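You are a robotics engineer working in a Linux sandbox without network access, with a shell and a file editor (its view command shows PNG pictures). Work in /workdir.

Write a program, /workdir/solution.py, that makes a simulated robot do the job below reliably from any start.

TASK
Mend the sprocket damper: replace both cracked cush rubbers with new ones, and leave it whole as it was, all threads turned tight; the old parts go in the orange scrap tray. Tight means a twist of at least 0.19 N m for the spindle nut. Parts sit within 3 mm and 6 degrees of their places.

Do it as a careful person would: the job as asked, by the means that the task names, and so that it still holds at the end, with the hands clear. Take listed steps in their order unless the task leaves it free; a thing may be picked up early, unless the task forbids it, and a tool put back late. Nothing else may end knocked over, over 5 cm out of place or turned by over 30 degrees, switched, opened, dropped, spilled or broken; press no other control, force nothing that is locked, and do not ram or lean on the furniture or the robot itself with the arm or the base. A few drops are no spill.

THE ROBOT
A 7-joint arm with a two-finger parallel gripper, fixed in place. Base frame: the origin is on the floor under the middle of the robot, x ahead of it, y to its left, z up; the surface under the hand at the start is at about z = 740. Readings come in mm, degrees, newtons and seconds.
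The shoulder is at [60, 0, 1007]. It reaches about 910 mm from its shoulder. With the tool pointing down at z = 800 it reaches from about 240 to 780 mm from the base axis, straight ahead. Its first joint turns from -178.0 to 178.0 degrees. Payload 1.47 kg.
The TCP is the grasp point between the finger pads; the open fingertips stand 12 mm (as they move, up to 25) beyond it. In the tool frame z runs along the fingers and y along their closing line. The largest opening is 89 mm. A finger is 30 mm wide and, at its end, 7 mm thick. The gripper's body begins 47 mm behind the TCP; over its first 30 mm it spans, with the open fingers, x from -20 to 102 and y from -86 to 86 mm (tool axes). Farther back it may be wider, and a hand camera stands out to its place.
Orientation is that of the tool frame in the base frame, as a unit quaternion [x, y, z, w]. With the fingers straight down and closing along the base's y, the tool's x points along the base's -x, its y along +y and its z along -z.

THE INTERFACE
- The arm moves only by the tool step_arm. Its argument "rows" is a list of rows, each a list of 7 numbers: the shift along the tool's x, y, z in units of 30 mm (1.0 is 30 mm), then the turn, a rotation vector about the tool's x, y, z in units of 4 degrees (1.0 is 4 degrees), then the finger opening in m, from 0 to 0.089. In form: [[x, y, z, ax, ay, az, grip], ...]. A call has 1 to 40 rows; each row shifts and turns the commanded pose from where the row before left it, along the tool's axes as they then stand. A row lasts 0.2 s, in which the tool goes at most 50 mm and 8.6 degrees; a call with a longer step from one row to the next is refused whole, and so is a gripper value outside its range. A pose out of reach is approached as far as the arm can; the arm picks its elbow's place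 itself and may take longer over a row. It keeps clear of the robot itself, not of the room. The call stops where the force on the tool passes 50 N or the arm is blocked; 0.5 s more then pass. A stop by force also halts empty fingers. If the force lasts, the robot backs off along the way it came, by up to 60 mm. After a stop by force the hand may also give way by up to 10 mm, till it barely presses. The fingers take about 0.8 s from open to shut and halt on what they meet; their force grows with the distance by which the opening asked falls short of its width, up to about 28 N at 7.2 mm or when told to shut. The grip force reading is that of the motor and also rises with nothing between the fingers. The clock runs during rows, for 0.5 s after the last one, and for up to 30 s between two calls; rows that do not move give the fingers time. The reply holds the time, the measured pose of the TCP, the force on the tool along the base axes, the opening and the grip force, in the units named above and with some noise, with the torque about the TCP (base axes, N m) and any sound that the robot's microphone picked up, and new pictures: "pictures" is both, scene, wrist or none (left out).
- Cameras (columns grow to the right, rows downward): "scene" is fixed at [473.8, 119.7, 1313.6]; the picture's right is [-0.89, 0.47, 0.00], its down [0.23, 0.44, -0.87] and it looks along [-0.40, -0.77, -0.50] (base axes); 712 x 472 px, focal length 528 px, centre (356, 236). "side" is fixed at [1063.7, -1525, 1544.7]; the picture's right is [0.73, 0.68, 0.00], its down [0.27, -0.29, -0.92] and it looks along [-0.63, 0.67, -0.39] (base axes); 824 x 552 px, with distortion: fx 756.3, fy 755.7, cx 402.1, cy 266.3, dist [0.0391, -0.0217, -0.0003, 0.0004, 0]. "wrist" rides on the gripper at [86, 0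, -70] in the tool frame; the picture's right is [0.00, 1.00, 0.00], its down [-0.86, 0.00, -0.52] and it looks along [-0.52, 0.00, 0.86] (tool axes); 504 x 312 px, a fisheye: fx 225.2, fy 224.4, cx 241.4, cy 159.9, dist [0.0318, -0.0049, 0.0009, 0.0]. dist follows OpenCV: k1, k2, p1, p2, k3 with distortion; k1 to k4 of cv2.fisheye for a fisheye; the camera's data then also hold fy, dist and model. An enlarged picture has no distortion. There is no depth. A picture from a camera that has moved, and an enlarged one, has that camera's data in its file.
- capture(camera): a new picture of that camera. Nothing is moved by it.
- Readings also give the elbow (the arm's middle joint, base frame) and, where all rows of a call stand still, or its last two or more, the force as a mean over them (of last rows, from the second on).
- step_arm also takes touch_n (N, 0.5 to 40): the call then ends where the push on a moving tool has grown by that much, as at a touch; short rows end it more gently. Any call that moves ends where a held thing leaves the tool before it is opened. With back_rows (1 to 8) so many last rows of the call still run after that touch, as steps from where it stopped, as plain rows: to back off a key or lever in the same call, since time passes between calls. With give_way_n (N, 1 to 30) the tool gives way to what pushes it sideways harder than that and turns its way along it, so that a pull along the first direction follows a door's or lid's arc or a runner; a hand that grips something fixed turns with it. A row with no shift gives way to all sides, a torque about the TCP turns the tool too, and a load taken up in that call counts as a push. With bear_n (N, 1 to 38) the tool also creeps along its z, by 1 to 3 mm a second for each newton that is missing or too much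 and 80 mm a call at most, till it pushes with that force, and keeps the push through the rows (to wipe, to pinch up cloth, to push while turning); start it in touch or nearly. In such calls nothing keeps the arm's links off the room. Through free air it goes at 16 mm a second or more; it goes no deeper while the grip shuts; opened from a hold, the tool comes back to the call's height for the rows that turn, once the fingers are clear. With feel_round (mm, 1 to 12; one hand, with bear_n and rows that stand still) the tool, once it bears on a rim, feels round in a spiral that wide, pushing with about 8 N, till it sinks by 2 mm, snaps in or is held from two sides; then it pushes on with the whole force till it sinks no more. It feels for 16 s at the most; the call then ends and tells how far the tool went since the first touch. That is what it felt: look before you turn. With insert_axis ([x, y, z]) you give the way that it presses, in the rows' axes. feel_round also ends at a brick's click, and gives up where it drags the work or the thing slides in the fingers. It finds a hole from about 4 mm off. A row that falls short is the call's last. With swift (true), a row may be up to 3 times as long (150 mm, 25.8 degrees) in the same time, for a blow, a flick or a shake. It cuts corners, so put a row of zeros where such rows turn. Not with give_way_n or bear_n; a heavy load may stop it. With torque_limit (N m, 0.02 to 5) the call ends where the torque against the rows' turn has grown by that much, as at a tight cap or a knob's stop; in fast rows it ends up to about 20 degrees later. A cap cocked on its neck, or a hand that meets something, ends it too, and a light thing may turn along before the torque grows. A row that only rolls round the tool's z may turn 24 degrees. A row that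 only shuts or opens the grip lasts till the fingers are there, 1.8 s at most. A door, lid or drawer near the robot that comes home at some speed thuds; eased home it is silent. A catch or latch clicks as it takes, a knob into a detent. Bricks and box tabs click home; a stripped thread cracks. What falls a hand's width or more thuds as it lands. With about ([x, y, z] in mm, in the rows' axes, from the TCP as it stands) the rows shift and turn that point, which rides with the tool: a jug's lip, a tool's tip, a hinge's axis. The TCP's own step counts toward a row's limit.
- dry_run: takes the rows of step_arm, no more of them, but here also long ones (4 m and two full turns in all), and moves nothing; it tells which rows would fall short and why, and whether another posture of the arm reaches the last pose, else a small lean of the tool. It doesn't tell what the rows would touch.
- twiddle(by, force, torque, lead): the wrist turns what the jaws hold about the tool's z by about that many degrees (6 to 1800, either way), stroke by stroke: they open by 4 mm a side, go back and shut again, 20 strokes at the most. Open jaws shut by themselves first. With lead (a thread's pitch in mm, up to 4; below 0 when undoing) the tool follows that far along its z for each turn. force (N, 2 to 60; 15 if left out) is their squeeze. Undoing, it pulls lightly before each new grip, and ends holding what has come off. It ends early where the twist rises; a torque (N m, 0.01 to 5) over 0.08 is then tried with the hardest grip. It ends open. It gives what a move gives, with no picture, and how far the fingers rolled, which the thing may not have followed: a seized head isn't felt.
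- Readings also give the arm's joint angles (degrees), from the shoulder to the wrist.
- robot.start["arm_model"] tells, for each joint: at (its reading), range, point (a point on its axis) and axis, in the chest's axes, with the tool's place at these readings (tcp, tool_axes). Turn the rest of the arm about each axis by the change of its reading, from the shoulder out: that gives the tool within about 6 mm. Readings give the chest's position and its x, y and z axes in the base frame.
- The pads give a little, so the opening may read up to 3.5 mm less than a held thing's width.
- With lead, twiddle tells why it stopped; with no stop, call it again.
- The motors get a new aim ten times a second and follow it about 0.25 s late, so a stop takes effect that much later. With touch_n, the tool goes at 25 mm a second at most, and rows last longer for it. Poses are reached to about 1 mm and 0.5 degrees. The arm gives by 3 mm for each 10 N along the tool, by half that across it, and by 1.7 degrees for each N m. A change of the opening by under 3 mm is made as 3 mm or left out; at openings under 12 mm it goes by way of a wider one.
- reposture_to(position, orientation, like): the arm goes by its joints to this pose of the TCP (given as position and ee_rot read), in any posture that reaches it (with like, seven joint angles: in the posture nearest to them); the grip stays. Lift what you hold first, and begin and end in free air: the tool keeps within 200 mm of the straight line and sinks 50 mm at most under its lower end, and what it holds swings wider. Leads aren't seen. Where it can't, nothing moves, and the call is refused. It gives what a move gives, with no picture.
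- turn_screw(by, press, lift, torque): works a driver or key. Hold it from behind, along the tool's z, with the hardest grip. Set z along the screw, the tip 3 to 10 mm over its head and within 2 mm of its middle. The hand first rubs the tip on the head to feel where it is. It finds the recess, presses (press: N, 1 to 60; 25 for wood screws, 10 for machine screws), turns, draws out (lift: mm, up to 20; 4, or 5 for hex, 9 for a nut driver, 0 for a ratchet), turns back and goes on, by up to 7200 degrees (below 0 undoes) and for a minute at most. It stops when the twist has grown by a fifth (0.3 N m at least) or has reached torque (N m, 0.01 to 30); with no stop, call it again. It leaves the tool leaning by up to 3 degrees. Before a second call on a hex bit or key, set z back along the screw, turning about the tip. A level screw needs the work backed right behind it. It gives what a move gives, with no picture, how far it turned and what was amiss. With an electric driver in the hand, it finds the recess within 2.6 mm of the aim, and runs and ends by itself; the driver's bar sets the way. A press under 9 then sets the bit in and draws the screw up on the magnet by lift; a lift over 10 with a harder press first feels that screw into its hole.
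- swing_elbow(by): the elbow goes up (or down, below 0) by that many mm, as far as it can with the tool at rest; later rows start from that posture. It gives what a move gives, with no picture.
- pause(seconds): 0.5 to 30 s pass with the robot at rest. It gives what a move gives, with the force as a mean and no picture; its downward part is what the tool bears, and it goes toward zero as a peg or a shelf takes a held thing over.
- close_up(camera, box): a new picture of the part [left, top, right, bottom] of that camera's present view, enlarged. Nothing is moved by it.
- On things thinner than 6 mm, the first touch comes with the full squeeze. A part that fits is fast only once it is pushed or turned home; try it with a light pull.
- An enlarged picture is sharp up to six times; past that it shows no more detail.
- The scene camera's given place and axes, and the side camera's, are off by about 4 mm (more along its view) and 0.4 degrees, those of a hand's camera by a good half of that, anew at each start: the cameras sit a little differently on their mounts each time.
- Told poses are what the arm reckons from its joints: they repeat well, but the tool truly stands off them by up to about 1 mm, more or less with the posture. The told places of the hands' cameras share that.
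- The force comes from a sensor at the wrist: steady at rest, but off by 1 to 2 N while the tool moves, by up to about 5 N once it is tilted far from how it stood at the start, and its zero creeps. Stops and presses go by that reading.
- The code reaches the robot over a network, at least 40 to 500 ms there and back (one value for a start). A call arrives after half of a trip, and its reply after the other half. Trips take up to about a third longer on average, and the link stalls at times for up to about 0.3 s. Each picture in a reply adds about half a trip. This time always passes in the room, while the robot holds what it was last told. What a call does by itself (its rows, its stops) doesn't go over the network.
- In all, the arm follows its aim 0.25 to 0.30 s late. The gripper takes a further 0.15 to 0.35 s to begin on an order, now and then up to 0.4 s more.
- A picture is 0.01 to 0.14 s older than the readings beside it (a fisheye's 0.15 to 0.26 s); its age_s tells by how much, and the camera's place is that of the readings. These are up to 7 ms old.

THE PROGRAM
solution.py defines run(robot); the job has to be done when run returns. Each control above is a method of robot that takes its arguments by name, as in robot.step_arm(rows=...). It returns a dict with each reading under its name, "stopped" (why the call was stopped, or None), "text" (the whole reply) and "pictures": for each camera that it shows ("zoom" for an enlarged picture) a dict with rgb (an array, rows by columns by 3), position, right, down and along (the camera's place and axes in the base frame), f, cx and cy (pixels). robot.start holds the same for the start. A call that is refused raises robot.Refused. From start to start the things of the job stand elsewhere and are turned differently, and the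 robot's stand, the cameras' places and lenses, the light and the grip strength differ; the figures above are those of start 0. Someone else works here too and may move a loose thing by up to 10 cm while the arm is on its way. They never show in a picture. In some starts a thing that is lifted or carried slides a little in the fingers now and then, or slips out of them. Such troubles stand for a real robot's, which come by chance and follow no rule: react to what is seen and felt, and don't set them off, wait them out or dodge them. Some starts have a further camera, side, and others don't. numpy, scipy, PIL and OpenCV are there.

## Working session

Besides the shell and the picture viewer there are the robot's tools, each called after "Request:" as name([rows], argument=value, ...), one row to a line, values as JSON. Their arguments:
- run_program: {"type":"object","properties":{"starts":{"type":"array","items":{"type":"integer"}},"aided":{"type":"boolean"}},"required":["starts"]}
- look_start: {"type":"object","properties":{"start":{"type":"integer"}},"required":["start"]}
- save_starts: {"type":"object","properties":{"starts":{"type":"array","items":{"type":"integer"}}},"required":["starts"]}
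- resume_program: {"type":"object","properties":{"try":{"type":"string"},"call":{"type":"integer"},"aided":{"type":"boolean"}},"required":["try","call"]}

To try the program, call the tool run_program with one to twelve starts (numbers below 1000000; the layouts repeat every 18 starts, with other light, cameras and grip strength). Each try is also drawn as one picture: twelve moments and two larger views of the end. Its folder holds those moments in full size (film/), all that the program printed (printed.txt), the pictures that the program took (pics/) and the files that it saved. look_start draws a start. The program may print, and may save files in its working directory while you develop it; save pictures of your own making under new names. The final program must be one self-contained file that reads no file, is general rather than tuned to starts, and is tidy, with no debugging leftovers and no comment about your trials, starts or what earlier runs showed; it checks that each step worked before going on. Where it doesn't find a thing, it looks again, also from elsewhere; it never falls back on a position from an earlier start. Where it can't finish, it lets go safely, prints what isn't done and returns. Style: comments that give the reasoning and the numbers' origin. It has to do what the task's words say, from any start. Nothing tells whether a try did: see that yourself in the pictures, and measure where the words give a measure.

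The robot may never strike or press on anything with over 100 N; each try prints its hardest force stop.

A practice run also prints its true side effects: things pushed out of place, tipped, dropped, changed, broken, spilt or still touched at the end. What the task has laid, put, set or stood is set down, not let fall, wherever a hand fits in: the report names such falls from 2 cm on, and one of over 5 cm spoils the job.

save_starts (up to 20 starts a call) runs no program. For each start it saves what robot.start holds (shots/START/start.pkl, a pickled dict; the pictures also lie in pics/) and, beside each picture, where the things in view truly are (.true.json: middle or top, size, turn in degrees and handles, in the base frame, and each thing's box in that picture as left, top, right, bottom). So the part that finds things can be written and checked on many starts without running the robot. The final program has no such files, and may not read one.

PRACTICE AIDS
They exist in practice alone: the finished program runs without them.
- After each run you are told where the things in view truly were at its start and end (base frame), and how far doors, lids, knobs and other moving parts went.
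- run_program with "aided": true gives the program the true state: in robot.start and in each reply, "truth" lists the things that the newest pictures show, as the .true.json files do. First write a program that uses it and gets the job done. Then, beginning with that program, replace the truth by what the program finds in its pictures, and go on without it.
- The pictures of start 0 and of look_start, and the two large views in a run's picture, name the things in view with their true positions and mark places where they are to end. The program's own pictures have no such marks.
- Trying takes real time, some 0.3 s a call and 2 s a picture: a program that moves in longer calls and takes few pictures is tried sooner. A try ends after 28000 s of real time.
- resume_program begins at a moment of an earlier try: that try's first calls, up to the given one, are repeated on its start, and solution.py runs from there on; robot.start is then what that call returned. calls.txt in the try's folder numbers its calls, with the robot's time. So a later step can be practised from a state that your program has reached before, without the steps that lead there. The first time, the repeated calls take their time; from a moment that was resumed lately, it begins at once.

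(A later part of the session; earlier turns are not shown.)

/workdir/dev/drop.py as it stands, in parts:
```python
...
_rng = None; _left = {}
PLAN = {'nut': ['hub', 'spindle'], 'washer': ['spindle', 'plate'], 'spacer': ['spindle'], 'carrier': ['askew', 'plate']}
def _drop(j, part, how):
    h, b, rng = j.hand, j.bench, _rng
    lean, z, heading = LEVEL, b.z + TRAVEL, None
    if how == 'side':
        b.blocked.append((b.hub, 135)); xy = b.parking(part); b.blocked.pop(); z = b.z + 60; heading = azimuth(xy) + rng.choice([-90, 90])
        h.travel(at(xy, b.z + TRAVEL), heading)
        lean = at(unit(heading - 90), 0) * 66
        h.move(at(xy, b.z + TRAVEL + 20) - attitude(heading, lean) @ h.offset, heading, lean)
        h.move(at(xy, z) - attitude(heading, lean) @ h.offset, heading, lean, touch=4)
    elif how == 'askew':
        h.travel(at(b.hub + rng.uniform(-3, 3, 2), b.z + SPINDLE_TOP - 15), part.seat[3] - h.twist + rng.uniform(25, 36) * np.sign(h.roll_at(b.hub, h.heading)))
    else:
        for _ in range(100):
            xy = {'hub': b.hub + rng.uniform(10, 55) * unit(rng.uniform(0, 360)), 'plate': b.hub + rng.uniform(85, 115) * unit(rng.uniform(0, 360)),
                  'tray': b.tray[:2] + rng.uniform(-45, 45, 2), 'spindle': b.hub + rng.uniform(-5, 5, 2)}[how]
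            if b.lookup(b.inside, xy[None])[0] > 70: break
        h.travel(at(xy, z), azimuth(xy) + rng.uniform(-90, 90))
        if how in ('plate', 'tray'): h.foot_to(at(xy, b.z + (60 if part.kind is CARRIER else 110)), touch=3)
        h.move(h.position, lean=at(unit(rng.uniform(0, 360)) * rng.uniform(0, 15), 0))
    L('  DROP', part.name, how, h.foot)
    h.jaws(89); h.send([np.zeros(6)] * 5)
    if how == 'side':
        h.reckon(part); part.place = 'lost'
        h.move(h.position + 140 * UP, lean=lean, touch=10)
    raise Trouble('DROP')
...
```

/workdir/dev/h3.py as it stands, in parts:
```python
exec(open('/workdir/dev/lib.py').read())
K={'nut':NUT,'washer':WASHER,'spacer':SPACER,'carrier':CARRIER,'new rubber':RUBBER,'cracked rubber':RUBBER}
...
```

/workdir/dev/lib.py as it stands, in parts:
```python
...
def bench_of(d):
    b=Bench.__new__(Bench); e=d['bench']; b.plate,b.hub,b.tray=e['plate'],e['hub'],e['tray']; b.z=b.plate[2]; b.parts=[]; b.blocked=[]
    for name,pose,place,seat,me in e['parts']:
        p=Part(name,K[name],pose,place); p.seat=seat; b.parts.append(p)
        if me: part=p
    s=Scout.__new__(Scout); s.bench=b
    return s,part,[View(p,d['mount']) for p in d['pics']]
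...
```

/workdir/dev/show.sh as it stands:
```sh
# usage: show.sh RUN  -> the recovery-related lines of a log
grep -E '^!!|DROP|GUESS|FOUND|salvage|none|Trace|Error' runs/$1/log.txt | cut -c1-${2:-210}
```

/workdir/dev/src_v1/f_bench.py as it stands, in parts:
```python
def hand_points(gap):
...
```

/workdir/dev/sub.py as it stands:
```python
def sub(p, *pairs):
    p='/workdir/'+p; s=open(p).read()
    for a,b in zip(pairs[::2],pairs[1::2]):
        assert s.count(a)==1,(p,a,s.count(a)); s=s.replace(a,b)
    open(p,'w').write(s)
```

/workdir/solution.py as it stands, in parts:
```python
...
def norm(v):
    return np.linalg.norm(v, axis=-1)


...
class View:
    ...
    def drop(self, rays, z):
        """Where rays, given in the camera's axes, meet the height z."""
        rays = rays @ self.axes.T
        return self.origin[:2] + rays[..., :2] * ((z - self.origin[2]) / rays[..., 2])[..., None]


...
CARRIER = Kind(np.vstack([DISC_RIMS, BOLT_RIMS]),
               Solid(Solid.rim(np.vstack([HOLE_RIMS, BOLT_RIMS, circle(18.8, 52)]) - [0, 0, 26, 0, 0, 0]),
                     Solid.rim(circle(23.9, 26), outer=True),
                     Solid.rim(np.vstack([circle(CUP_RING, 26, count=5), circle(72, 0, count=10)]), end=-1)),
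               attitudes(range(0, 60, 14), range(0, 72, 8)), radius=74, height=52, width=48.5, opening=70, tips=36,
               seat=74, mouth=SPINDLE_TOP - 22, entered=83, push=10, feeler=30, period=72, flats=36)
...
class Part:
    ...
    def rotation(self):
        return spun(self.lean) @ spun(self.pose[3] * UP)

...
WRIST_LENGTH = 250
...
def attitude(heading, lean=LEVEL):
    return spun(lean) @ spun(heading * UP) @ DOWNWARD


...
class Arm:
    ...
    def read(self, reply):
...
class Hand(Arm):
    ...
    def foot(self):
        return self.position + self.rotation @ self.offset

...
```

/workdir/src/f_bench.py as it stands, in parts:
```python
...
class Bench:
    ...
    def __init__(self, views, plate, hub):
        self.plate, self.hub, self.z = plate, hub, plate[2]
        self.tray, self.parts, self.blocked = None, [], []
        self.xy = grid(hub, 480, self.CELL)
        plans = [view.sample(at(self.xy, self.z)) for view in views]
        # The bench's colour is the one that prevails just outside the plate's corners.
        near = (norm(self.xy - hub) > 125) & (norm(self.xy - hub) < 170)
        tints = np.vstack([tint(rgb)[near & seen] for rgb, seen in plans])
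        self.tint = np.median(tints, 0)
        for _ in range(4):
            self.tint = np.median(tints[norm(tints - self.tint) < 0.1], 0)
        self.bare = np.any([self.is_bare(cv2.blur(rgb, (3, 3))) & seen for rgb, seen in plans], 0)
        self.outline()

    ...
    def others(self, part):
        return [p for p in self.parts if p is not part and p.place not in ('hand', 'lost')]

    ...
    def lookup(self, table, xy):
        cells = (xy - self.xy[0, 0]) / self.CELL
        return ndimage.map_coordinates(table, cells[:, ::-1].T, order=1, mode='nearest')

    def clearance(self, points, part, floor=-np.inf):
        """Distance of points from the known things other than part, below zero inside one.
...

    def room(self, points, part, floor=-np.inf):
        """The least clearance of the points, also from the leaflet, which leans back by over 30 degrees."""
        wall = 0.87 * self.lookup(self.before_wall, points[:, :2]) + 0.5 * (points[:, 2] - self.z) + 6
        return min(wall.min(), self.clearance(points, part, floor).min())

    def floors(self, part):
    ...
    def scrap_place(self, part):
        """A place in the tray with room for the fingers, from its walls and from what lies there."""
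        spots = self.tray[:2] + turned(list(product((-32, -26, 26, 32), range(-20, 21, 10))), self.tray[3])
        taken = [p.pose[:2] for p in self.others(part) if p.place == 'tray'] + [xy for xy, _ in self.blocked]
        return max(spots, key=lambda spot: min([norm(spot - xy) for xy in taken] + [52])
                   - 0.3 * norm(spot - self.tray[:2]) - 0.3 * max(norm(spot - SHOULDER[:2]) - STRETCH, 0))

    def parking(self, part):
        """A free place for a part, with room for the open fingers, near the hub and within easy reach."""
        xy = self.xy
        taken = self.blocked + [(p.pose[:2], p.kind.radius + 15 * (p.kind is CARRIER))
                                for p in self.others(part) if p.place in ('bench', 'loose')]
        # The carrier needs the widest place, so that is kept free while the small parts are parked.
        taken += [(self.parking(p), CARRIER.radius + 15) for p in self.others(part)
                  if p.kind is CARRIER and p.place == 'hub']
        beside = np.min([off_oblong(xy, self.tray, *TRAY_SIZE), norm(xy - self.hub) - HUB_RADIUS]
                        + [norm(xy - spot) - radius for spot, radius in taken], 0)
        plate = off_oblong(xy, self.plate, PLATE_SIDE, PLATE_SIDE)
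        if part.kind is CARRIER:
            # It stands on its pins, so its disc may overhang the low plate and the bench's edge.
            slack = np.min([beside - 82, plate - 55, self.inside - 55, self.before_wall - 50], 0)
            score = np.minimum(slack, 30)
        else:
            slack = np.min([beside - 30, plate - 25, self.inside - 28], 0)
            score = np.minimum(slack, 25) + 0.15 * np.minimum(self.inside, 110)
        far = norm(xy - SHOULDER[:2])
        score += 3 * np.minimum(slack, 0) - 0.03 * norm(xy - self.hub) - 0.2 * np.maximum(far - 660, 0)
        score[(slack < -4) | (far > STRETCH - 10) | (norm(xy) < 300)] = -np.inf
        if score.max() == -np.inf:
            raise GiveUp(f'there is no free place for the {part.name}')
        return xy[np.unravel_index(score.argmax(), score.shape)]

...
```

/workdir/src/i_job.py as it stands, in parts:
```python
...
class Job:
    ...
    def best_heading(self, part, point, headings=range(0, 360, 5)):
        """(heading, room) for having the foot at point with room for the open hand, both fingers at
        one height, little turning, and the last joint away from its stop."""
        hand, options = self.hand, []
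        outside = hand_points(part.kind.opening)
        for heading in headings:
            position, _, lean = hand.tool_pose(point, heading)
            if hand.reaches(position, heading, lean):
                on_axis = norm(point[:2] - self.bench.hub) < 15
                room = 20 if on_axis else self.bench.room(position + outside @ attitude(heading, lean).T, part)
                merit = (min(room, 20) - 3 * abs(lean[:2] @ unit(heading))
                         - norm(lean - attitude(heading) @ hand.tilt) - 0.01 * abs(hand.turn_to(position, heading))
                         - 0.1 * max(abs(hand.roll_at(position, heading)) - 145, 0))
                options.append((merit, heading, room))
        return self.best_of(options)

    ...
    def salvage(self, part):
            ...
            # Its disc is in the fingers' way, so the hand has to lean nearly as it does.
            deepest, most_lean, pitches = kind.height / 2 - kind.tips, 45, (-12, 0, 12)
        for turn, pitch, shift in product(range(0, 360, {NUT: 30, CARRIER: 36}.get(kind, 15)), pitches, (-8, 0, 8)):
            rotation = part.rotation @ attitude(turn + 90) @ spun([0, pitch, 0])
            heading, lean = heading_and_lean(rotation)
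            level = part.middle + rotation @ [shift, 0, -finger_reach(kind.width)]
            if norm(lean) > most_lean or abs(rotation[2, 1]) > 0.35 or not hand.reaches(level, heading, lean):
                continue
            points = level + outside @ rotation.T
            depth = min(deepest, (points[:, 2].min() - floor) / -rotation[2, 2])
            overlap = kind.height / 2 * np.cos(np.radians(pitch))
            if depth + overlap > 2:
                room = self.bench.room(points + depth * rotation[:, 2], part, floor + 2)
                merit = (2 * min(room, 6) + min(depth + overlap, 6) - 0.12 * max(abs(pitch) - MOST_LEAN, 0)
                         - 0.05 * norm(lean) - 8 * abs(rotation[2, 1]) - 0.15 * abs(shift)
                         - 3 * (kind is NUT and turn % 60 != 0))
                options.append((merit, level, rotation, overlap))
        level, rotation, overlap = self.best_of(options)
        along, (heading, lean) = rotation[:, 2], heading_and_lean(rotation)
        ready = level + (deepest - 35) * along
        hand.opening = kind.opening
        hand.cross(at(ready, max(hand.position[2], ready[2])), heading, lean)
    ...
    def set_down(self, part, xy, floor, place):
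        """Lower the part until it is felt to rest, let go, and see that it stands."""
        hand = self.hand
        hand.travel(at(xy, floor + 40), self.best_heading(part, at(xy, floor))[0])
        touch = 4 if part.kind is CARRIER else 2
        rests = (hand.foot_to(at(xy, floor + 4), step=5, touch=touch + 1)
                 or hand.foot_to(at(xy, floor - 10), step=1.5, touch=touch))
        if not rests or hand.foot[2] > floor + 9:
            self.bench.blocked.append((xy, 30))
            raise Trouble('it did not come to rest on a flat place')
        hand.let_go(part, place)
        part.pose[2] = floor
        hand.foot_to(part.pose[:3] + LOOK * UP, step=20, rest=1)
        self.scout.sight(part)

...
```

```bash
cd /workdir; sh dev/show.sh 028_start12 200 | head -14; grep -A5 "> salvage washer" runs/028_start12/log.txt | head -14 | cut -c1-220; echo; sh dev/show.sh 028_start3 200 | tail -14; tail -32 runs/028_start3/log.txt | cut -c1-200
```

```text
  DROP nut hub [ 490.6 -356.4  928.9]
!! nut: DROP
  FOUND ON SEAT nut False [ 491.4 -355.8  929.4  179.2] seat [ 491.6 -329.7  886.7   15. ] score 0.80
  GUESS nut stand [ 491.4 -355.8] 0.85 [ 483.6 -395.1  852.2] t1 | 0.28 [ 492.1 -333.2  896.3] t86 | 0.27 [ 504.5 -246.1  753.9] t18 | 0.27 [ 467.6 -319.   861.3] t58 ('true', [483.0, -394.0, 852.0], 
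  FOUND nut score 0.81 astray [ 483.3 -395.4  852.6] tilt 0 ('true', [483.0, -394.0, 852.0], 0, 'err', array([ 0.3, -1.4,  0.6]))
> salvage nut #60 t301
!! washer: PRETEND
  FOUND ON SEAT washer True [ 491.6 -329.7  882.8    0. ] seat [ 491.6 -329.7  882.7    0. ] score 0.60
  DROP washer spindle [ 486.9 -334.8  928.5]
!! washer: DROP
  FOUND ON SEAT washer False [ 487.  -333.9  928.3 -125. ] seat [ 491.6 -329.7  882.7    0. ] score 0.60
  GUESS washer stand [ 487.  -333.9] 0.50 [ 392.4 -374.5  744.9] t10 | 0.37 [ 392.1 -375.   760.3] t29 | 0.34 [ 573.2 -298.3  756.3] t75 | 0.31 [ 585.  -429.8  750.1] t18 ('true', [392.0, -374.0, 746.
  FOUND washer score 0.84 astray [ 392.  -374.7  745.5] tilt 14 ('true', [392.0, -374.0, 746.0], 13, 'err', array([-0. , -0.7, -0.5]))
> salvage washer #130 t454
> salvage washer #130 t454
      #131 t462 step 31  [391.7, -382.1, 965.7] F [0.3, -0.4, -0.3] gap 50.0 0.1 q7 -75.7 ez 1140  
      #132 t470 step 34 {'touch_n': 4} [397.8, -389.8, 832.9] F [0.3, -0.7, -0.4] gap 50.0 0.1 q7 -75.2 ez 1094 row 34: the arm was blocked (forearm on something outside);  the forearm leant on something, up to 57 N | ha
!! washer: stopped in row 34: the arm was blocked (forearm on something outside); the commanded pose is now the measured one
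      #133 t476 step 13 {'touch_n': 20} [398.2, -390.6, 954.5] F [0.6, -0.3, -0.4] gap 50.0 0.0 q7 -76.4 ez 1141  hardest press of base, trunk or arm so far: 56 N | stops so far: 1
> hunt washer #133 t476
--
> salvage washer #151 t508
      #152 t512 step 10  [382.5, -371.5, 966.3] F [1.1, 0.2, 0.3] gap 50.0 0.2 q7 -29.9 ez 1156  hardest press of base, trunk or arm so far: 56 N | stops so far: 1
      #153 t519 step 35 {'touch_n': 4} [387.4, -378.7, 830.2] F [0.5, -0.7, 1.0] gap 50.0 0.1 q7 -25.9 ez 1120 row 33: the arm was blocked (forearm on something outside);  the forearm leant on something, up to 62 N | har
!! washer: stopped in row 33: the arm was blocked (forearm on something outside); the commanded pose is now the measured one
      #154 t525 step 13 {'touch_n': 20} [386.8, -379.3, 953.7] F [0.4, -0.5, -0.3] gap 50.0 0.1 q7 -30.3 ez 1156  the forearm leant on something, up to 14 N | hardest press of base, trunk or arm so far: 61 N | stops so f
> hunt washer #154 t525
--

  FOUND ON SEAT spacer False [ 494.7 -328.8  928.1   90.6] seat [ 492.  -328.7  866.2    0. ] score 0.97
  GUESS spacer stand [ 494.7 -328.8] 0.60 [ 513.3 -359.4  851.9] t1 | 0.26 [ 512.1 -435.7  764.7] t41 | 0.24 [ 591.5 -420.9  763.9] t78 | 0.23 [ 514.3 -438.6  754. ] t40 ('true', [513.0, -359.0, 853.0
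  FOUND spacer score 0.66 astray [ 513.2 -359.3  852.5] tilt 1 ('true', [513.0, -359.0, 853.0], 180, 'err', array([ 0.2, -0.3, -0.5]))
> salvage spacer #180 t572
  DROP carrier askew [ 495.2 -325.7  891.3]
!! carrier: DROP
  FOUND ON SEAT carrier True [ 492.  -328.7  814.3  -29.8] seat [ 492.  -328.7  814.2    9. ] score 0.60
  DROP carrier plate [ 545.2 -277.3  833.6]
!! carrier: DROP
  GUESS carrier stand [ 544.9 -277. ] 0.58 [ 572.4 -275.2  795.3] t52 | 0.26 [ 571.2 -272.4  798. ] t46 | 0.23 [ 480.8 -263.5  797.1] t59 | 0.18 [ 463.2 -239.7  790. ] t44 ('true', [572.0, -276.0, 796
  FOUND carrier score 0.61 astray [ 572.7 -275.2  796. ] tilt 52 ('true', [572.0, -276.0, 796.0], 53, 'err', array([0.7, 0.8, 0. ]))
> salvage carrier #260 t779
!! carrier: it did not come to rest on a flat place
!! Not done: there is no free place for the carrier. the new rubber is not fitted; the new rubber is not fitted; the carrier is not fitted; the spacer is not fitted; the washer is not fitted; the nut 
      #252 t766 step 2  [543.7, -293.1, 980.3] F [0.2, -0.1, 0.2] gap 88.7 0.1 q7 123.5 ez 1265  
      #253 t768 step 2  [543.6, -292.7, 980.1] F [0.3, -0.1, 0.2] gap 88.7 0.2 q7 123.5 ez 1265  
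      #255 t772 step 16  [602.0, -290.2, 980.0] F [0.4, 0.1, 0.0] gap 88.7 0.0 q7 13.8 ez 1222  
      #256 t774 step 2  [601.7, -291.4, 979.9] F [0.3, -0.1, 0.3] gap 88.7 0.1 q7 13.9 ez 1222  
      #258 t778 step 16  [570.9, -242.4, 979.8] F [-0.1, -0.1, 0.3] gap 88.7 0.2 q7 -94.6 ez 1228  
      #259 t779 step 2  [571.1, -242.1, 979.9] F [-0.2, -0.1, 0.4] gap 88.7 0.2 q7 -94.4 ez 1228  
  FOUND carrier score 0.61 astray [ 572.7 -275.2  796. ] tilt 52 ('true', [572.0, -276.0, 796.0], 53, 'err', array([0.7, 0.8, 0. ]))
> salvage carrier #260 t779
      #261 t783 step 9  [605.0, -244.9, 981.1] F [0.3, -0.7, -0.4] gap 69.9 0.0 q7 -72.2 ez 1147  
      #262 t789 step 27 {'touch_n': 4} [603.6, -242.6, 847.9] F [0.4, -0.5, -0.2] gap 69.9 0.0 q7 -60.5 ez 1126  
      #263 t790 step 2  [603.5, -242.9, 848.1] F [0.3, -0.4, -0.1] gap 69.9 0.1 q7 -60.5 ez 1126  
      #264 t792 step 2  [604.2, -244.2, 846.5] F [0.2, -0.5, -0.4] gap 69.9 0.0 q7 -60.7 ez 1124  
      #265 t796 step 18 {'touch_n': 2} [588.1, -259.9, 820.8] F [0.2, -0.5, -0.3] gap 69.9 0.0 q7 -58.8 ez 1129  
      #266 t798 step 1  [588.0, -259.6, 820.9] F [0.5, -0.1, 0.2] gap 47.7 28.1 q7 -58.8 ez 1129  
  GRIP gap 47.7 offset [-5.6  0.3 58.5] tilt [-0. 12.  0.]
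      #267 t800 step 6  [588.8, -259.3, 840.5] F [0.4, -0.4, -7.1] gap 47.7 28.2 q7 -60.1 ez 1137  
      #268 t806 step 13 {'touch_n': 20} [588.6, -259.8, 968.6] F [0.2, -0.2, -7.3] gap 47.7 28.5 q7 -69.6 ez 1166  
> park carrier #268 t806
  HEAD 275 room 39 [ 648.  -268.7  740.2]
      #269 t812 step 24  [647.8, -262.9, 984.3] F [0.4, -0.3, -6.9] gap 47.7 27.4 q7 79.4 ez 1220  
      #270 t815 step 9  [647.8, -261.7, 839.5] F [0.0, -0.5, -6.9] gap 47.7 28.5 q7 86.8 ez 1192  
      #271 t818 step 8 {'touch_n': 5} [648.5, -262.0, 808.0] F [-0.1, -0.3, -5.8] gap 47.7 27.5 q7 88.0 ez 1181 row 8: TOUCH now lies on the row's line, as far along as the 
!! carrier: it did not come to rest on a flat place
      #272 t826 step 18 {'touch_n': 20} [648.0, -262.0, 986.8] F [0.0, -0.7, -7.2] gap 47.7 28.1 q7 78.7 ez 1222  
> park carrier #272 t826
!! Not done: there is no free place for the carrier. the new rubber is not fitted; the new rubber is not fitted; the carrier is not fitted; the spacer is not fitted; the washer is not fitted; the nut 
> stand_down #272 t826
> park carrier #272 t826
      #273 t835 step 40 {'touch_n': 3} [648.6, -263.0, 831.3] F [-0.1, -0.7, -6.8] gap 47.7 27.4 q7 86.2 ez 1191  
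      #274 t837 step 9 {'touch_n': 3} [649.0, -262.9, 808.1] F [0.1, -0.2, -5.4] gap 47.7 27.1 q7 88.1 ez 1181 row 8: TOUCH now lies on the row's line, as far along as the 
      #275 t839 step 1  [648.6, -263.2, 808.6] F [0.1, -0.4, -0.3] gap 88.7 0.1 q7 88.1 ez 1181  
      #276 t848 step 11 {'touch_n': 20} [647.7, -262.5, 1020.6] F [0.3, -0.3, -0.4] gap 88.7 0.1 q7 76.9 ez 1223  
```

View /workdir/runs/028_start12/film.png

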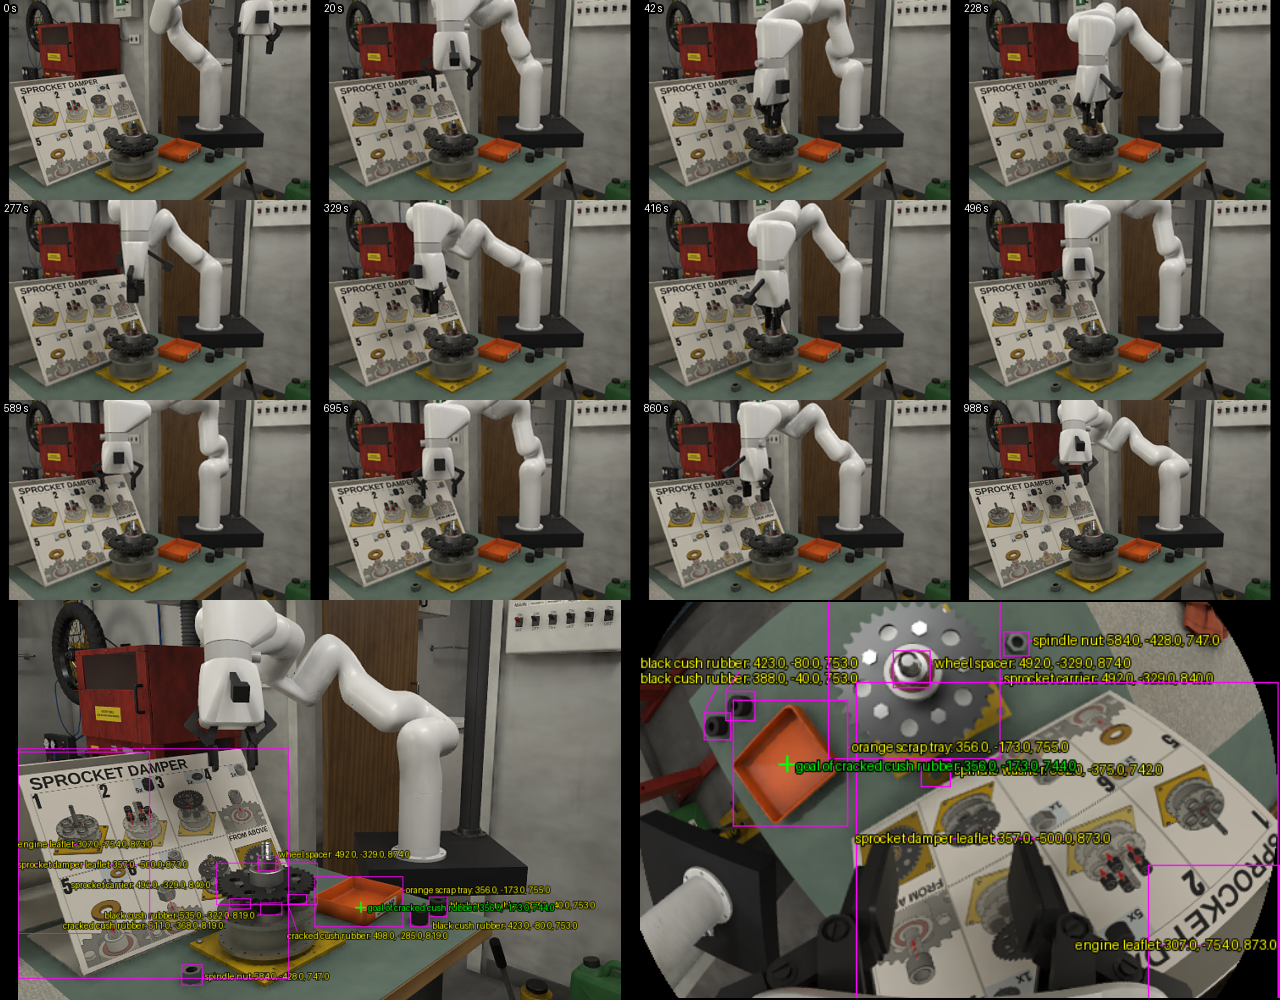

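```bash
cd /workdir; python - <<'EOF'
exec(open('/workdir/dev/sub.py').read())
sub('src/f_bench.py',
'''    def room(self, points, part, floor=-np.inf):
        """The least clearance of the points, also from the leaflet, which leans back by over 30 degrees."""
        wall = 0.87 * self.lookup(self.before_wall, points[:, :2]) + 0.5 * (points[:, 2] - self.z) + 6
        return min(wall.min(), self.clearance(points, part, floor).min())
''','''    def room(self, position, rotation, part, floor=-np.inf):
        """The least clearance of the hand, opened for part. The leaflet leans back by over 30 degrees,
        which lets the wrist, 65 mm in radius, stand some 70 mm past its foot."""
        points = position + hand_points(part.kind.opening) @ rotation.T
        wall = 0.87 * self.lookup(self.before_wall, points[:, :2]) + 0.5 * (points[:, 2] - self.z) + 6
        wrist = self.lookup(self.inside, (position - WRIST_LENGTH * rotation[:, 2])[None, :2]) + 70
        return min(wall.min(), wrist.min(), self.clearance(points, part, floor).min())
''',
"""        taken = self.blocked + [(p.pose[:2], p.kind.radius + 15 * (p.kind is CARRIER))
                                for p in self.others(part) if p.place in ('bench', 'loose')]
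""","""        taken = [(p.pose[:2], p.kind.radius + 15 * (p.kind is CARRIER))
                 for p in self.others(part) if p.place in ('bench', 'loose')]
""",
"""        score[(slack < -4)""","""        score -= sum(40 * (norm(xy - spot) < 35) for spot in self.uneven)
        score[(slack < -4)""",
"self.tray, self.parts, self.blocked = None, [], []","self.tray, self.parts, self.uneven = None, [], []",
" + [xy for xy, _ in self.blocked]"," + self.uneven")
sub('src/i_job.py',
"""        hand, options = self.hand, []
        outside = hand_points(part.kind.opening)
""","""        hand, options = self.hand, []
""",
"self.bench.room(position + outside @ attitude(heading, lean).T, part)","self.bench.room(position, attitude(heading, lean), part)",
"""            points = level + outside @ rotation.T
            depth = min(deepest, (points[:, 2].min() - floor) / -rotation[2, 2])
            overlap = kind.height / 2 * np.cos(np.radians(pitch))
            if depth + overlap > 2:
                room = self.bench.room(points + depth * rotation[:, 2], part, floor + 2)
""","""            depth = min(deepest, (level[2] + (outside @ rotation[2]).min() - floor) / -rotation[2, 2])
            overlap = kind.height / 2 * np.cos(np.radians(pitch))
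            room = self.bench.room(level + depth * rotation[:, 2], rotation, part, floor + 2)
            if depth + overlap > 2 and room > -8:
""",
"""        if not rests or hand.foot[2] > floor + 9:
            self.bench.blocked.append((xy, 30))
""","""        if not rests or hand.foot[2] > floor + 14:
            self.bench.uneven.append(xy)
""")
sub('dev/drop.py',"b.blocked.append((b.hub, 135)); xy = b.parking(part); b.blocked.pop();","xy = b.parking(part);",
"PLAN = {'nut': ['hub', 'spindle'], 'washer': ['spindle', 'plate'], 'spacer': ['spindle'], 'carrier': ['askew', 'plate']}","PLAN = {'nut': ['hub', 'spindle'], 'washer': ['spindle'], 'spacer': ['spindle'], 'carrier': ['askew']}",
"b.hub + rng.uniform(-5, 5, 2)}","b.hub + rng.uniform(-3, 3, 2)}")
sub('dev/lib.py',"b.blocked=[]","b.uneven=[]")
EOF
cat src/*.py dev/spy.py dev/drop.py > solution.py; python -m py_compile solution.py
```

```text
(no output)
```

Request:
run_program(starts=[12,4,10], aided=true)

```text
start 12: the program ran to its end; ended at 2416 s after 1079 calls; force stops 0; side effects: none; picture: runs/029_start12/film.png
truly, at the start (base frame, mm): black cush rubber middle [388.0, -40.0, 753.0], turned 107.0 degrees; black cush rubber middle [535.0, -322.0, 819.0], turned 135.0 degrees; black cush rubber middle [423.0, -80.0, 753.0], turned -134.0 degrees; black cush rubber middle [452.0, -309.0, 819.0], turned 135.0 degrees; sprocket carrier middle [492.0, -329.0, 840.0], turned 135.0 degrees; wheel spacer middle [492.0, -329.0, 874.0], turned 135.0 degrees; spindle washer middle [492.0, -329.0, 884.0], turned 135.0 degrees; spindle nut middle [492.0, -329.0, 893.0], turned 135.0 degrees; cracked cush rubber middle [511.0, -368.0, 819.0], turned 135.0 degrees; cracked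 cush rubber middle [498.0, -285.0, 819.0], turned 135.0 degrees; w scrap top [356.0, -173.0, 744.0], turned 140.0 degrees; orange scrap tray middle [356.0, -173.0, 755.0], turned 140.0 degrees
truly, at the end (base frame, mm): black cush rubber middle [499.0, -286.0, 819.0], turned 76.0 degrees; black cush rubber middle [535.0, -322.0, 819.0], turned 135.0 degrees; black cush rubber middle [512.0, -368.0, 819.0], turned -80.0 degrees; black cush rubber middle [452.0, -309.0, 819.0], turned 135.0 degrees; sprocket carrier middle [492.0, -329.0, 840.0], turned 135.0 degrees; wheel spacer middle [492.0, -329.0, 874.0], turned -135.0 degrees; spindle washer middle [491.0, -328.0, 884.0], turned 71.0 degrees; spindle nut middle [503.0, -489.0, 752.0], turned 5.0 degrees; cracked cush rubber middle [344.0, -151.0, 757.0], turned 128.0 degrees; cracked cush rubber middle [378.0, -191.0, 757.0], turned 5.0 degrees; w scrap top [356.0, -173.0, 744.0], turned 140.0 degrees; sprocket damper leaflet middle [349.0, -488.0, 873.0], turned 135.0 degrees; orange scrap tray middle [356.0, -173.0, 755.0], turned 140.0 degrees
nut: DROP
washer: PRETEND
washer: DROP
washer: it slipped out of the fingers
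spacer: DROP
carrier: DROP
cracked rubber: PRETEND
spacer: it slipped out of the fingers
nut: DROP
nut: the hand cannot get there
nut: the hand cannot get there
nut: the hand cannot get there
nut: the hand cannot get there
nut: the hand cannot get there
nut: the hand cannot get there
nut: the hand cannot get there
nut: the hand cannot get there
nut: the hand cannot get there
Not done: the nut was not found. the nut is not fitted

start 4: the program ran to its end; ended at 1869 s after 825 calls; force stops 0; side effects: none; picture: runs/029_start4/film.png
truly, at the start (base frame, mm): black cush rubber middle [-41.0, -548.0, 753.0], turned 71.0 degrees; black cush rubber middle [145.0, -561.0, 819.0], turned -135.0 degrees; black cush rubber middle [-128.0, -630.0, 753.0], turned 127.0 degrees; black cush rubber middle [132.0, -644.0, 819.0], turned -135.0 degrees; sprocket carrier middle [152.0, -605.0, 840.0], turned -135.0 degrees; wheel spacer middle [152.0, -605.0, 874.0], turned -135.0 degrees; spindle washer middle [152.0, -605.0, 884.0], turned -135.0 degrees; spindle nut middle [152.0, -605.0, 893.0], turned -135.0 degrees; cracked cush rubber middle [191.0, -585.0, 819.0], turned -135.0 degrees; cracked cush rubber middle [109.0, -598.0, 819.0], turned -135.0 degrees; w scrap top [35.0, -743.0, 744.0], turned -146.0 degrees
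truly, at the end (base frame, mm): 
nut: DROP
nut: DROP
washer: PRETEND
washer: DROP
spacer: DROP
spacer: it does not stand where it was
carrier: DROP
cracked rubber: PRETEND
cracked rubber: the fingers shut to 0.0 mm
cracked rubber: the fingers shut to 37.6 mm
cracked rubber: the fingers shut to 38.8 mm
cracked rubber: the fingers shut to 36.4 mm
cracked rubber: the fingers shut to 37.6 mm
cracked rubber: the fingers shut to 36.9 mm
cracked rubber: the fingers shut to 38.8 mm
cracked rubber: the fingers shut to 37.6 mm
cracked rubber: the fingers shut to 36.4 mm
cracked rubber: the fingers shut to 38.8 mm
cracked rubber: the fingers shut to 0.0 mm
cracked rubber: the fingers shut to 37.6 mm
Not done: the cracked rubber could not be brought to its place. the cracked rubber is not in the tray; the cracked rubber is not in the tray; the new rubber is not fitted; the new rubber is not fitted; the carrier is not fitted; the spacer is not fitted; the washer is not fitted; the nut is not fitted

start 10: the program ran to its end; ended at 810 s after 283 calls; force stops 0; side effects: none; picture: runs/029_start10/film.png
truly, at the start (base frame, mm): black cush rubber middle [496.0, 107.0, 753.0], turned -139.0 degrees; black cush rubber middle [549.0, 256.0, 819.0], turned -90.0 degrees; black cush rubber middle [658.0, 126.0, 753.0], turned 6.0 degrees; black cush rubber middle [599.0, 188.0, 819.0], turned -90.0 degrees; sprocket carrier middle [585.0, 230.0, 840.0], turned -90.0 degrees; wheel spacer middle [585.0, 230.0, 874.0], turned -90.0 degrees; spindle washer middle [585.0, 230.0, 884.0], turned -90.0 degrees; spindle nut middle [585.0, 230.0, 893.0], turned -90.0 degrees; cracked cush rubber middle [599.0, 272.0, 819.0], turned -90.0 degrees; cracked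 cush rubber middle [549.0, 204.0, 819.0], turned -90.0 degrees; w scrap top [605.0, 6.0, 744.0], turned -104.0 degrees
truly, at the end (base frame, mm): black cush rubber middle [496.0, 107.0, 753.0], turned -139.0 degrees; black cush rubber middle [549.0, 256.0, 819.0], turned -90.0 degrees; black cush rubber middle [658.0, 126.0, 753.0], turned 6.0 degrees; black cush rubber middle [599.0, 188.0, 819.0], turned -90.0 degrees; sprocket carrier middle [585.0, 230.0, 840.0], turned -90.0 degrees; wheel spacer middle [585.0, 230.0, 874.0], turned -90.0 degrees; spindle washer middle [585.0, 230.0, 884.0], turned -90.0 degrees; spindle nut middle [683.0, 212.0, 747.0], turned -135.0 degrees; cracked cush rubber middle [599.0, 272.0, 819.0], turned -90.0 degrees; cracked cush rubber middle [549.0, 204.0, 819.0], turned -90.0 degrees; w scrap top [605.0, 6.0, 744.0], turned -104.0 degrees; sprocket damper leaflet middle [795.0, 265.0, 873.0], turned -88.0 degrees; orange scrap tray middle [605.0, 6.0, 755.0], turned -104.0 degrees; engine leaflet middle [1016.0, 400.0, 873.0], turned 90.0 degrees
nut: DROP
nut: something is in the way
nut: the hand is caught under something
nut: the fingers did not come down beside it
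nut: the fingers did not come down beside it
nut: the fingers did not come down beside it
nut: the hand cannot get there
nut: the fingers did not come down beside it
nut: something is in the way
nut: the fingers did not come down beside it
nut: the fingers did not come down beside it
nut: the hand cannot get there
nut: something is in the way
Not done: the nut could not be brought to its place. the new rubber is not fitted; the new rubber is not fitted; the carrier is not fitted; the spacer is not fitted; the washer is not fitted; the nut is not fitted
```

```bash
cd /workdir; sh dev/show.sh 029_start12 170 | sed -n '1,40p' | cut -c1-170; echo; sh dev/show.sh 029_start4 170 | sed -n '1,44p'; echo;  sh dev/show.sh 029_start10 170 | head -8
```

```text
  DROP nut hub [ 488.9 -280.6  930. ]
!! nut: DROP
  GUESS nut stand [ 489.3 -281.7] 0.85 [ 489.9 -281.6  852.2] t1 | 0.85 [ 489.9 -281.6  852.2] t1 | 0.38 [ 435.8 -189.3  759.6] t67 | 0.34 [ 391.3 -321.4  751. ] t88 ('tr
  FOUND nut score 0.81 astray [ 489.8 -281.6  852.7] tilt 0 ('true', [490.0, -281.0, 852.0], 0, 'err', array([-0.2, -0.6,  0.7]))
> salvage nut #55 t289
!! washer: PRETEND
  FOUND ON SEAT washer True [ 491.5 -329.6  883.1    0. ] seat [ 491.5 -329.6  882.7    0. ] score 0.60
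  DROP washer spindle [ 491.5 -326.1  928.7]
!! washer: DROP
  FOUND ON SEAT washer False [ 491.7 -325.6  928.5   87. ] seat [ 491.5 -329.6  882.7    0. ] score 0.60
  GUESS washer stand [ 491.7 -325.6] 0.73 [ 500.7 -287.6  846.5] t0 | 0.32 [ 398.6 -235.7  753.3] t69 | 0.28 [ 473.3 -341.   858.4] t53 | 0.28 [ 583.4 -430.1  750.7] t8 (
  FOUND washer score 0.68 astray [ 500.7 -287.3  847.2] tilt 0 ('true', [501.0, -286.0, 847.0], 180, 'err', array([-0.3, -1.3,  0.2]))
> salvage washer #124 t436
!! washer: it slipped out of the fingers
  GUESS washer stand [ 643.8 -289.6] 0.95 [ 629.2 -271.9  740.9] t0 | 0.29 [ 582.8 -430.7  748.8] t10 | 0.24 [ 597.  -334.2  760.1] t72 | 0.21 [ 591.8 -332.   751.7] t27 
  FOUND washer score 0.97 loose [ 628.9 -271.8  741.7] tilt 1 ('true', [629.0, -271.0, 742.0], 0, 'err', array([-0.1, -0.8, -0.3]))
  DROP spacer spindle [ 492.6 -336.9  929. ]
!! spacer: DROP
  FOUND ON SEAT spacer False [ 492.8 -335.7  928.9   -9.6] seat [ 491.5 -329.6  866.7    0. ] score 0.89
  GUESS spacer stand [ 492.8 -335.7] 0.71 [ 512.7 -379.7  852.2] t1 | 0.28 [ 580.9 -429.8  764.8] t24 | 0.27 [ 581.7 -430.4  759.8] t35 | 0.25 [ 495.9 -320.4  880.8] t24 
  FOUND spacer score 0.63 astray [ 512.5 -379.8  852.8] tilt 0 ('true', [513.0, -379.0, 853.0], 180, 'err', array([-0.5, -0.8, -0.2]))
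> salvage spacer #206 t614
  DROP carrier askew [ 494.  -329.   892.6]
!! carrier: DROP
  FOUND ON SEAT carrier True [ 491.5 -329.6  814.6  -28.5] seat [ 491.5 -329.6  814.7    9. ] score 0.74
!! cracked rubber: PRETEND
  FOUND ON SEAT cracked rubber True [ 498.4 -286.1  810.7    0. ] seat [ 498.4 -286.1  806.7    0. ] score 0.80
  FOUND ON SEAT carrier True [ 491.5 -329.6  815.2    9.2] seat [ 491.5 -329.6  814.7    9. ] score 0.64
!! spacer: it slipped out of the fingers
  GUESS spacer stand [ 631.9 -381.5] 0.76 [ 627.3 -349.7  746. ] t1 | 0.54 [ 627.4 -347.9  753.2] t0 | 0.29 [ 584.  -428.2  759.3] t23 | 0.28 [ 579.  -430.3  762. ] t7 ('
  FOUND spacer score 0.83 loose [ 627.2 -349.8  747.5] tilt 1 ('true', [627.0, -349.0, 748.0], 0, 'err', array([ 0.2, -0.8, -0.5]))
  DROP nut spindle [ 494.7 -333.9  929. ]
!! nut: DROP
  FOUND ON SEAT nut False [ 495.1 -333.8  929.  -115.5] seat [ 491.5 -329.6  886.7   14.9] score 0.78
  GUESS nut stand [ 495.1 -333.8] 0.33 [ 384.6 -412.7  765.3] t46 | 0.28 [ 566.5 -294.   763.1] t89 | 0.27 [ 386.4 -306.6  766.2] t88 | 0.27 [ 490.6 -331.1  895.9] t87 ('
  GUESS nut stand [ 625.1 -333.8] 0.31 [ 597.1 -328.4  761.4] t76 | 0.29 [ 529.9 -253.6  768.9] t73 | 0.27 [ 565.3 -294.5  756.2] t72 | 0.25 [ 591.  -293.7  754.6] t74 ('
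  GUESS nut stand [ 560.1 -221.2] 0.28 [ 502.3 -227.7  753. ] t73 | 0.26 [ 593.4 -324.7  755.3] t59 | 0.25 [ 494.3 -229.3  762.9] t78 | 0.23 [ 568.  -291.8  765.7] t70 ('
  GUESS nut stand [ 430.1 -221.2] 0.36 [ 402.1 -202.   787.8] t70 | 0.33 [ 359.1 -240.1  759.1] t73 | 0.32 [ 356.1 -243.7  753.9] t61 | 0.30 [ 317.7 -147.7  757.2] t65 ('
  GUESS nut stand [ 365.1 -333.8] 0.42 [ 388.2 -323.3  755.1] t78 | 0.39 [ 449.3 -258.1  765.2] t80 | 0.37 [ 388.7 -321.1  760.4] t78 | 0.34 [ 450.2 -259.1  756.5] t82 ('
  GUESS nut stand [ 430.1 -446.4] 0.69 [ 503.2 -490.   750.5] t90 | 0.45 [ 391.7 -325.7  762.9] t76 | 0.34 [ 382.3 -400.4  761. ] t86 | 0.29 [ 366.9 -385.4  753.3] t71 ('

  DROP nut hub [ 169.5 -598.6  927.3]
!! nut: DROP
  FOUND ON SEAT nut False [ 168.2 -598.7  927.6  -88.9] seat [ 152.9 -604.7  886.2   45.1] score 0.84
  GUESS nut stand [ 168.2 -598.7] 0.34 [ 226.6 -638.3  766.6] t79 | 0.30 [  87.4 -644.9  761.5] t83 | 0.25 [ 228.1 -639.2  762.8] t90 | 0.25 [ 155.3 -605.7  895.1] t88 ('
  GUESS nut stand [ 298.2 -598.7] 0.80 [ 298.  -584.7  746.5] t1 | 0.33 [ 348.5 -581.6  753.4] t84 | 0.33 [ 252.8 -611.4  752.5] t75 | 0.32 [ 381.8 -542.   755.4] t85 ('t
  FOUND nut score 0.88 loose [ 298.1 -584.4  747.4] tilt 0 ('true', [297.0, -584.0, 747.0], 0, 'err', array([ 1.1, -0.4,  0.4]))
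  DROP nut spindle [ 154.3 -602.4  927.6]
!! nut: DROP
  FOUND ON SEAT nut False [ 154.7 -602.5  926.7 -202.3] seat [ 152.9 -604.7  886.2   45.1] score 0.99
  GUESS nut stand [ 154.7 -602.5] 0.46 [ 230.1 -533.5  747.2] t3 | 0.42 [ 230.1 -533.6  756.1] t7 | 0.29 [ 257.7 -597.8  752.8] t83 | 0.25 [ 120.8 -705.4  756. ] t77 ('tr
  FOUND nut score 0.90 loose [ 230.3 -533.5  747.2] tilt 0 ('true', [230.0, -533.0, 747.0], 180, 'err', array([ 0.3, -0.5,  0.2]))
> salvage nut #106 t384
!! washer: PRETEND
  FOUND ON SEAT washer True [ 152.9 -604.7  882.3    0. ] seat [ 152.9 -604.7  882.2    0. ] score 0.62
  DROP washer spindle [ 153.3 -596.6  928.5]
!! washer: DROP
  FOUND ON SEAT washer False [ 153.4 -596.5  928.1 -125. ] seat [ 152.9 -604.7  882.2    0. ] score 0.62
  GUESS washer stand [ 153.4 -596.5] 0.80 [ 182.2 -561.7  846.2] t0 | 0.38 [  81.1 -687.9  766.7] t68 | 0.37 [  94.8 -656.8  757.9] t69 | 0.32 [  88.1 -693.8  759.3] t67 
  FOUND washer score 0.76 astray [ 182.3 -561.7  847. ] tilt 1 None
> salvage washer #173 t527
  DROP spacer spindle [ 154.  -604.6  928.1]
!! spacer: DROP
  FOUND ON SEAT spacer False [ 153.7 -604.7  928.2  -27.3] seat [ 152.9 -604.7  866.2    0. ] score 0.99
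  GUESS spacer stand [ 153.7 -604.7] 0.57 [ 153.2 -545.9  857.2] t89 | 0.56 [ 153.2 -545.6  857.1] t88 | 0.28 [ 161.4 -605.7  878.3] t29 | 0.28 [  59.2 -680.7  762.8] t24
  FOUND spacer score 0.66 astray [ 153.5 -546.   857.9] tilt 90 None
> salvage spacer #227 t623
  SIGHT spacer scores 0.27 0.22 none None
!! spacer: it does not stand where it was
  GUESS spacer stand [  29.  -536.2] 0.60 [  36.6 -530.3  751.8] t90 | 0.30 [  -3.4 -640.4  768.4] t24 | 0.27 [  76.6 -486.4  754.7] t53 | 0.27 [  78.8 -489.4  752. ] t56
  FOUND spacer score 0.61 astray [  37.2 -530.   752.6] tilt 87 None
> salvage spacer #261 t692
  DROP carrier askew [ 154.1 -603.6  891.3]
!! carrier: DROP
  FOUND ON SEAT carrier True [ 152.9 -604.7  814.3   59.8] seat [ 152.9 -604.7  814.2   27.1] score 0.76
!! cracked rubber: PRETEND
  FOUND ON SEAT cracked rubber True [ 192.1 -584.7  820.4    0. ] seat [ 192.1 -584.7  806.2    0. ] score 0.41
!! cracked rubber: the fingers shut to 0.0 mm
  FOUND ON SEAT cracked rubber False [ 192.1 -584.7  820.4    0. ] seat [ 192.1 -584.7  806.2    0. ] score 0.25
  GUESS cracked rubber stand [ 192.1 -584.7] 0.45 [ 192.7 -584.4  819. ] t4 | 0.38 [ 151.6 -603.6  823. ] t23 | 0.32 [ 154.3 -604.3  824.5] t49 | 0.32 [ 155.2 -604.3  822
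  FOUND cracked rubber score 0.54 astray [ 192.7 -583.9  819.8] tilt 4 None
> salvage cracked rubber #389 t950
!! cracked rubber: the fingers shut to 37.6 mm
  FOUND ON SEAT cracked rubber False [ 192.7 -583.9  806.8    0. ] seat [ 192.1 -584.7  806.2    0. ] score 0.28
  GUESS cracked rubber stand [ 192.7 -583.9] 0.52 [ 191.9 -583.9  818.9] t4 | 0.38 [ 151.  -603.7  822.1] t20 | 0.32 [ 198.5 -614.   849.7] t16 | 0.32 [ 154.1 -604.2  824

  DROP nut hub [598.7 222.2 928.9]
!! nut: DROP
  FOUND ON SEAT nut False [598.9 222.1 928.7 114.8] seat [584.9 230.8 886.1  30.2] score 0.79
  GUESS nut stand [598.9 222.1] 0.66 [683.3 212.3 746.1] t1 | 0.47 [684.2 213.9 756.4] t2 | 0.36 [705.3 313.2 754.7] t58 | 0.31 [649.4 179.8 861.5] t67 ('true', [683.0, 2
  FOUND nut score 0.86 loose [683.4 212.1 746.9] tilt 0 ('true', [683.0, 212.0, 747.0], 180, 'err', array([ 0.4,  0.1, -0.1]))
> salvage nut #59 t289
!! nut: something is in the way
!! nut: the hand is caught under something
```

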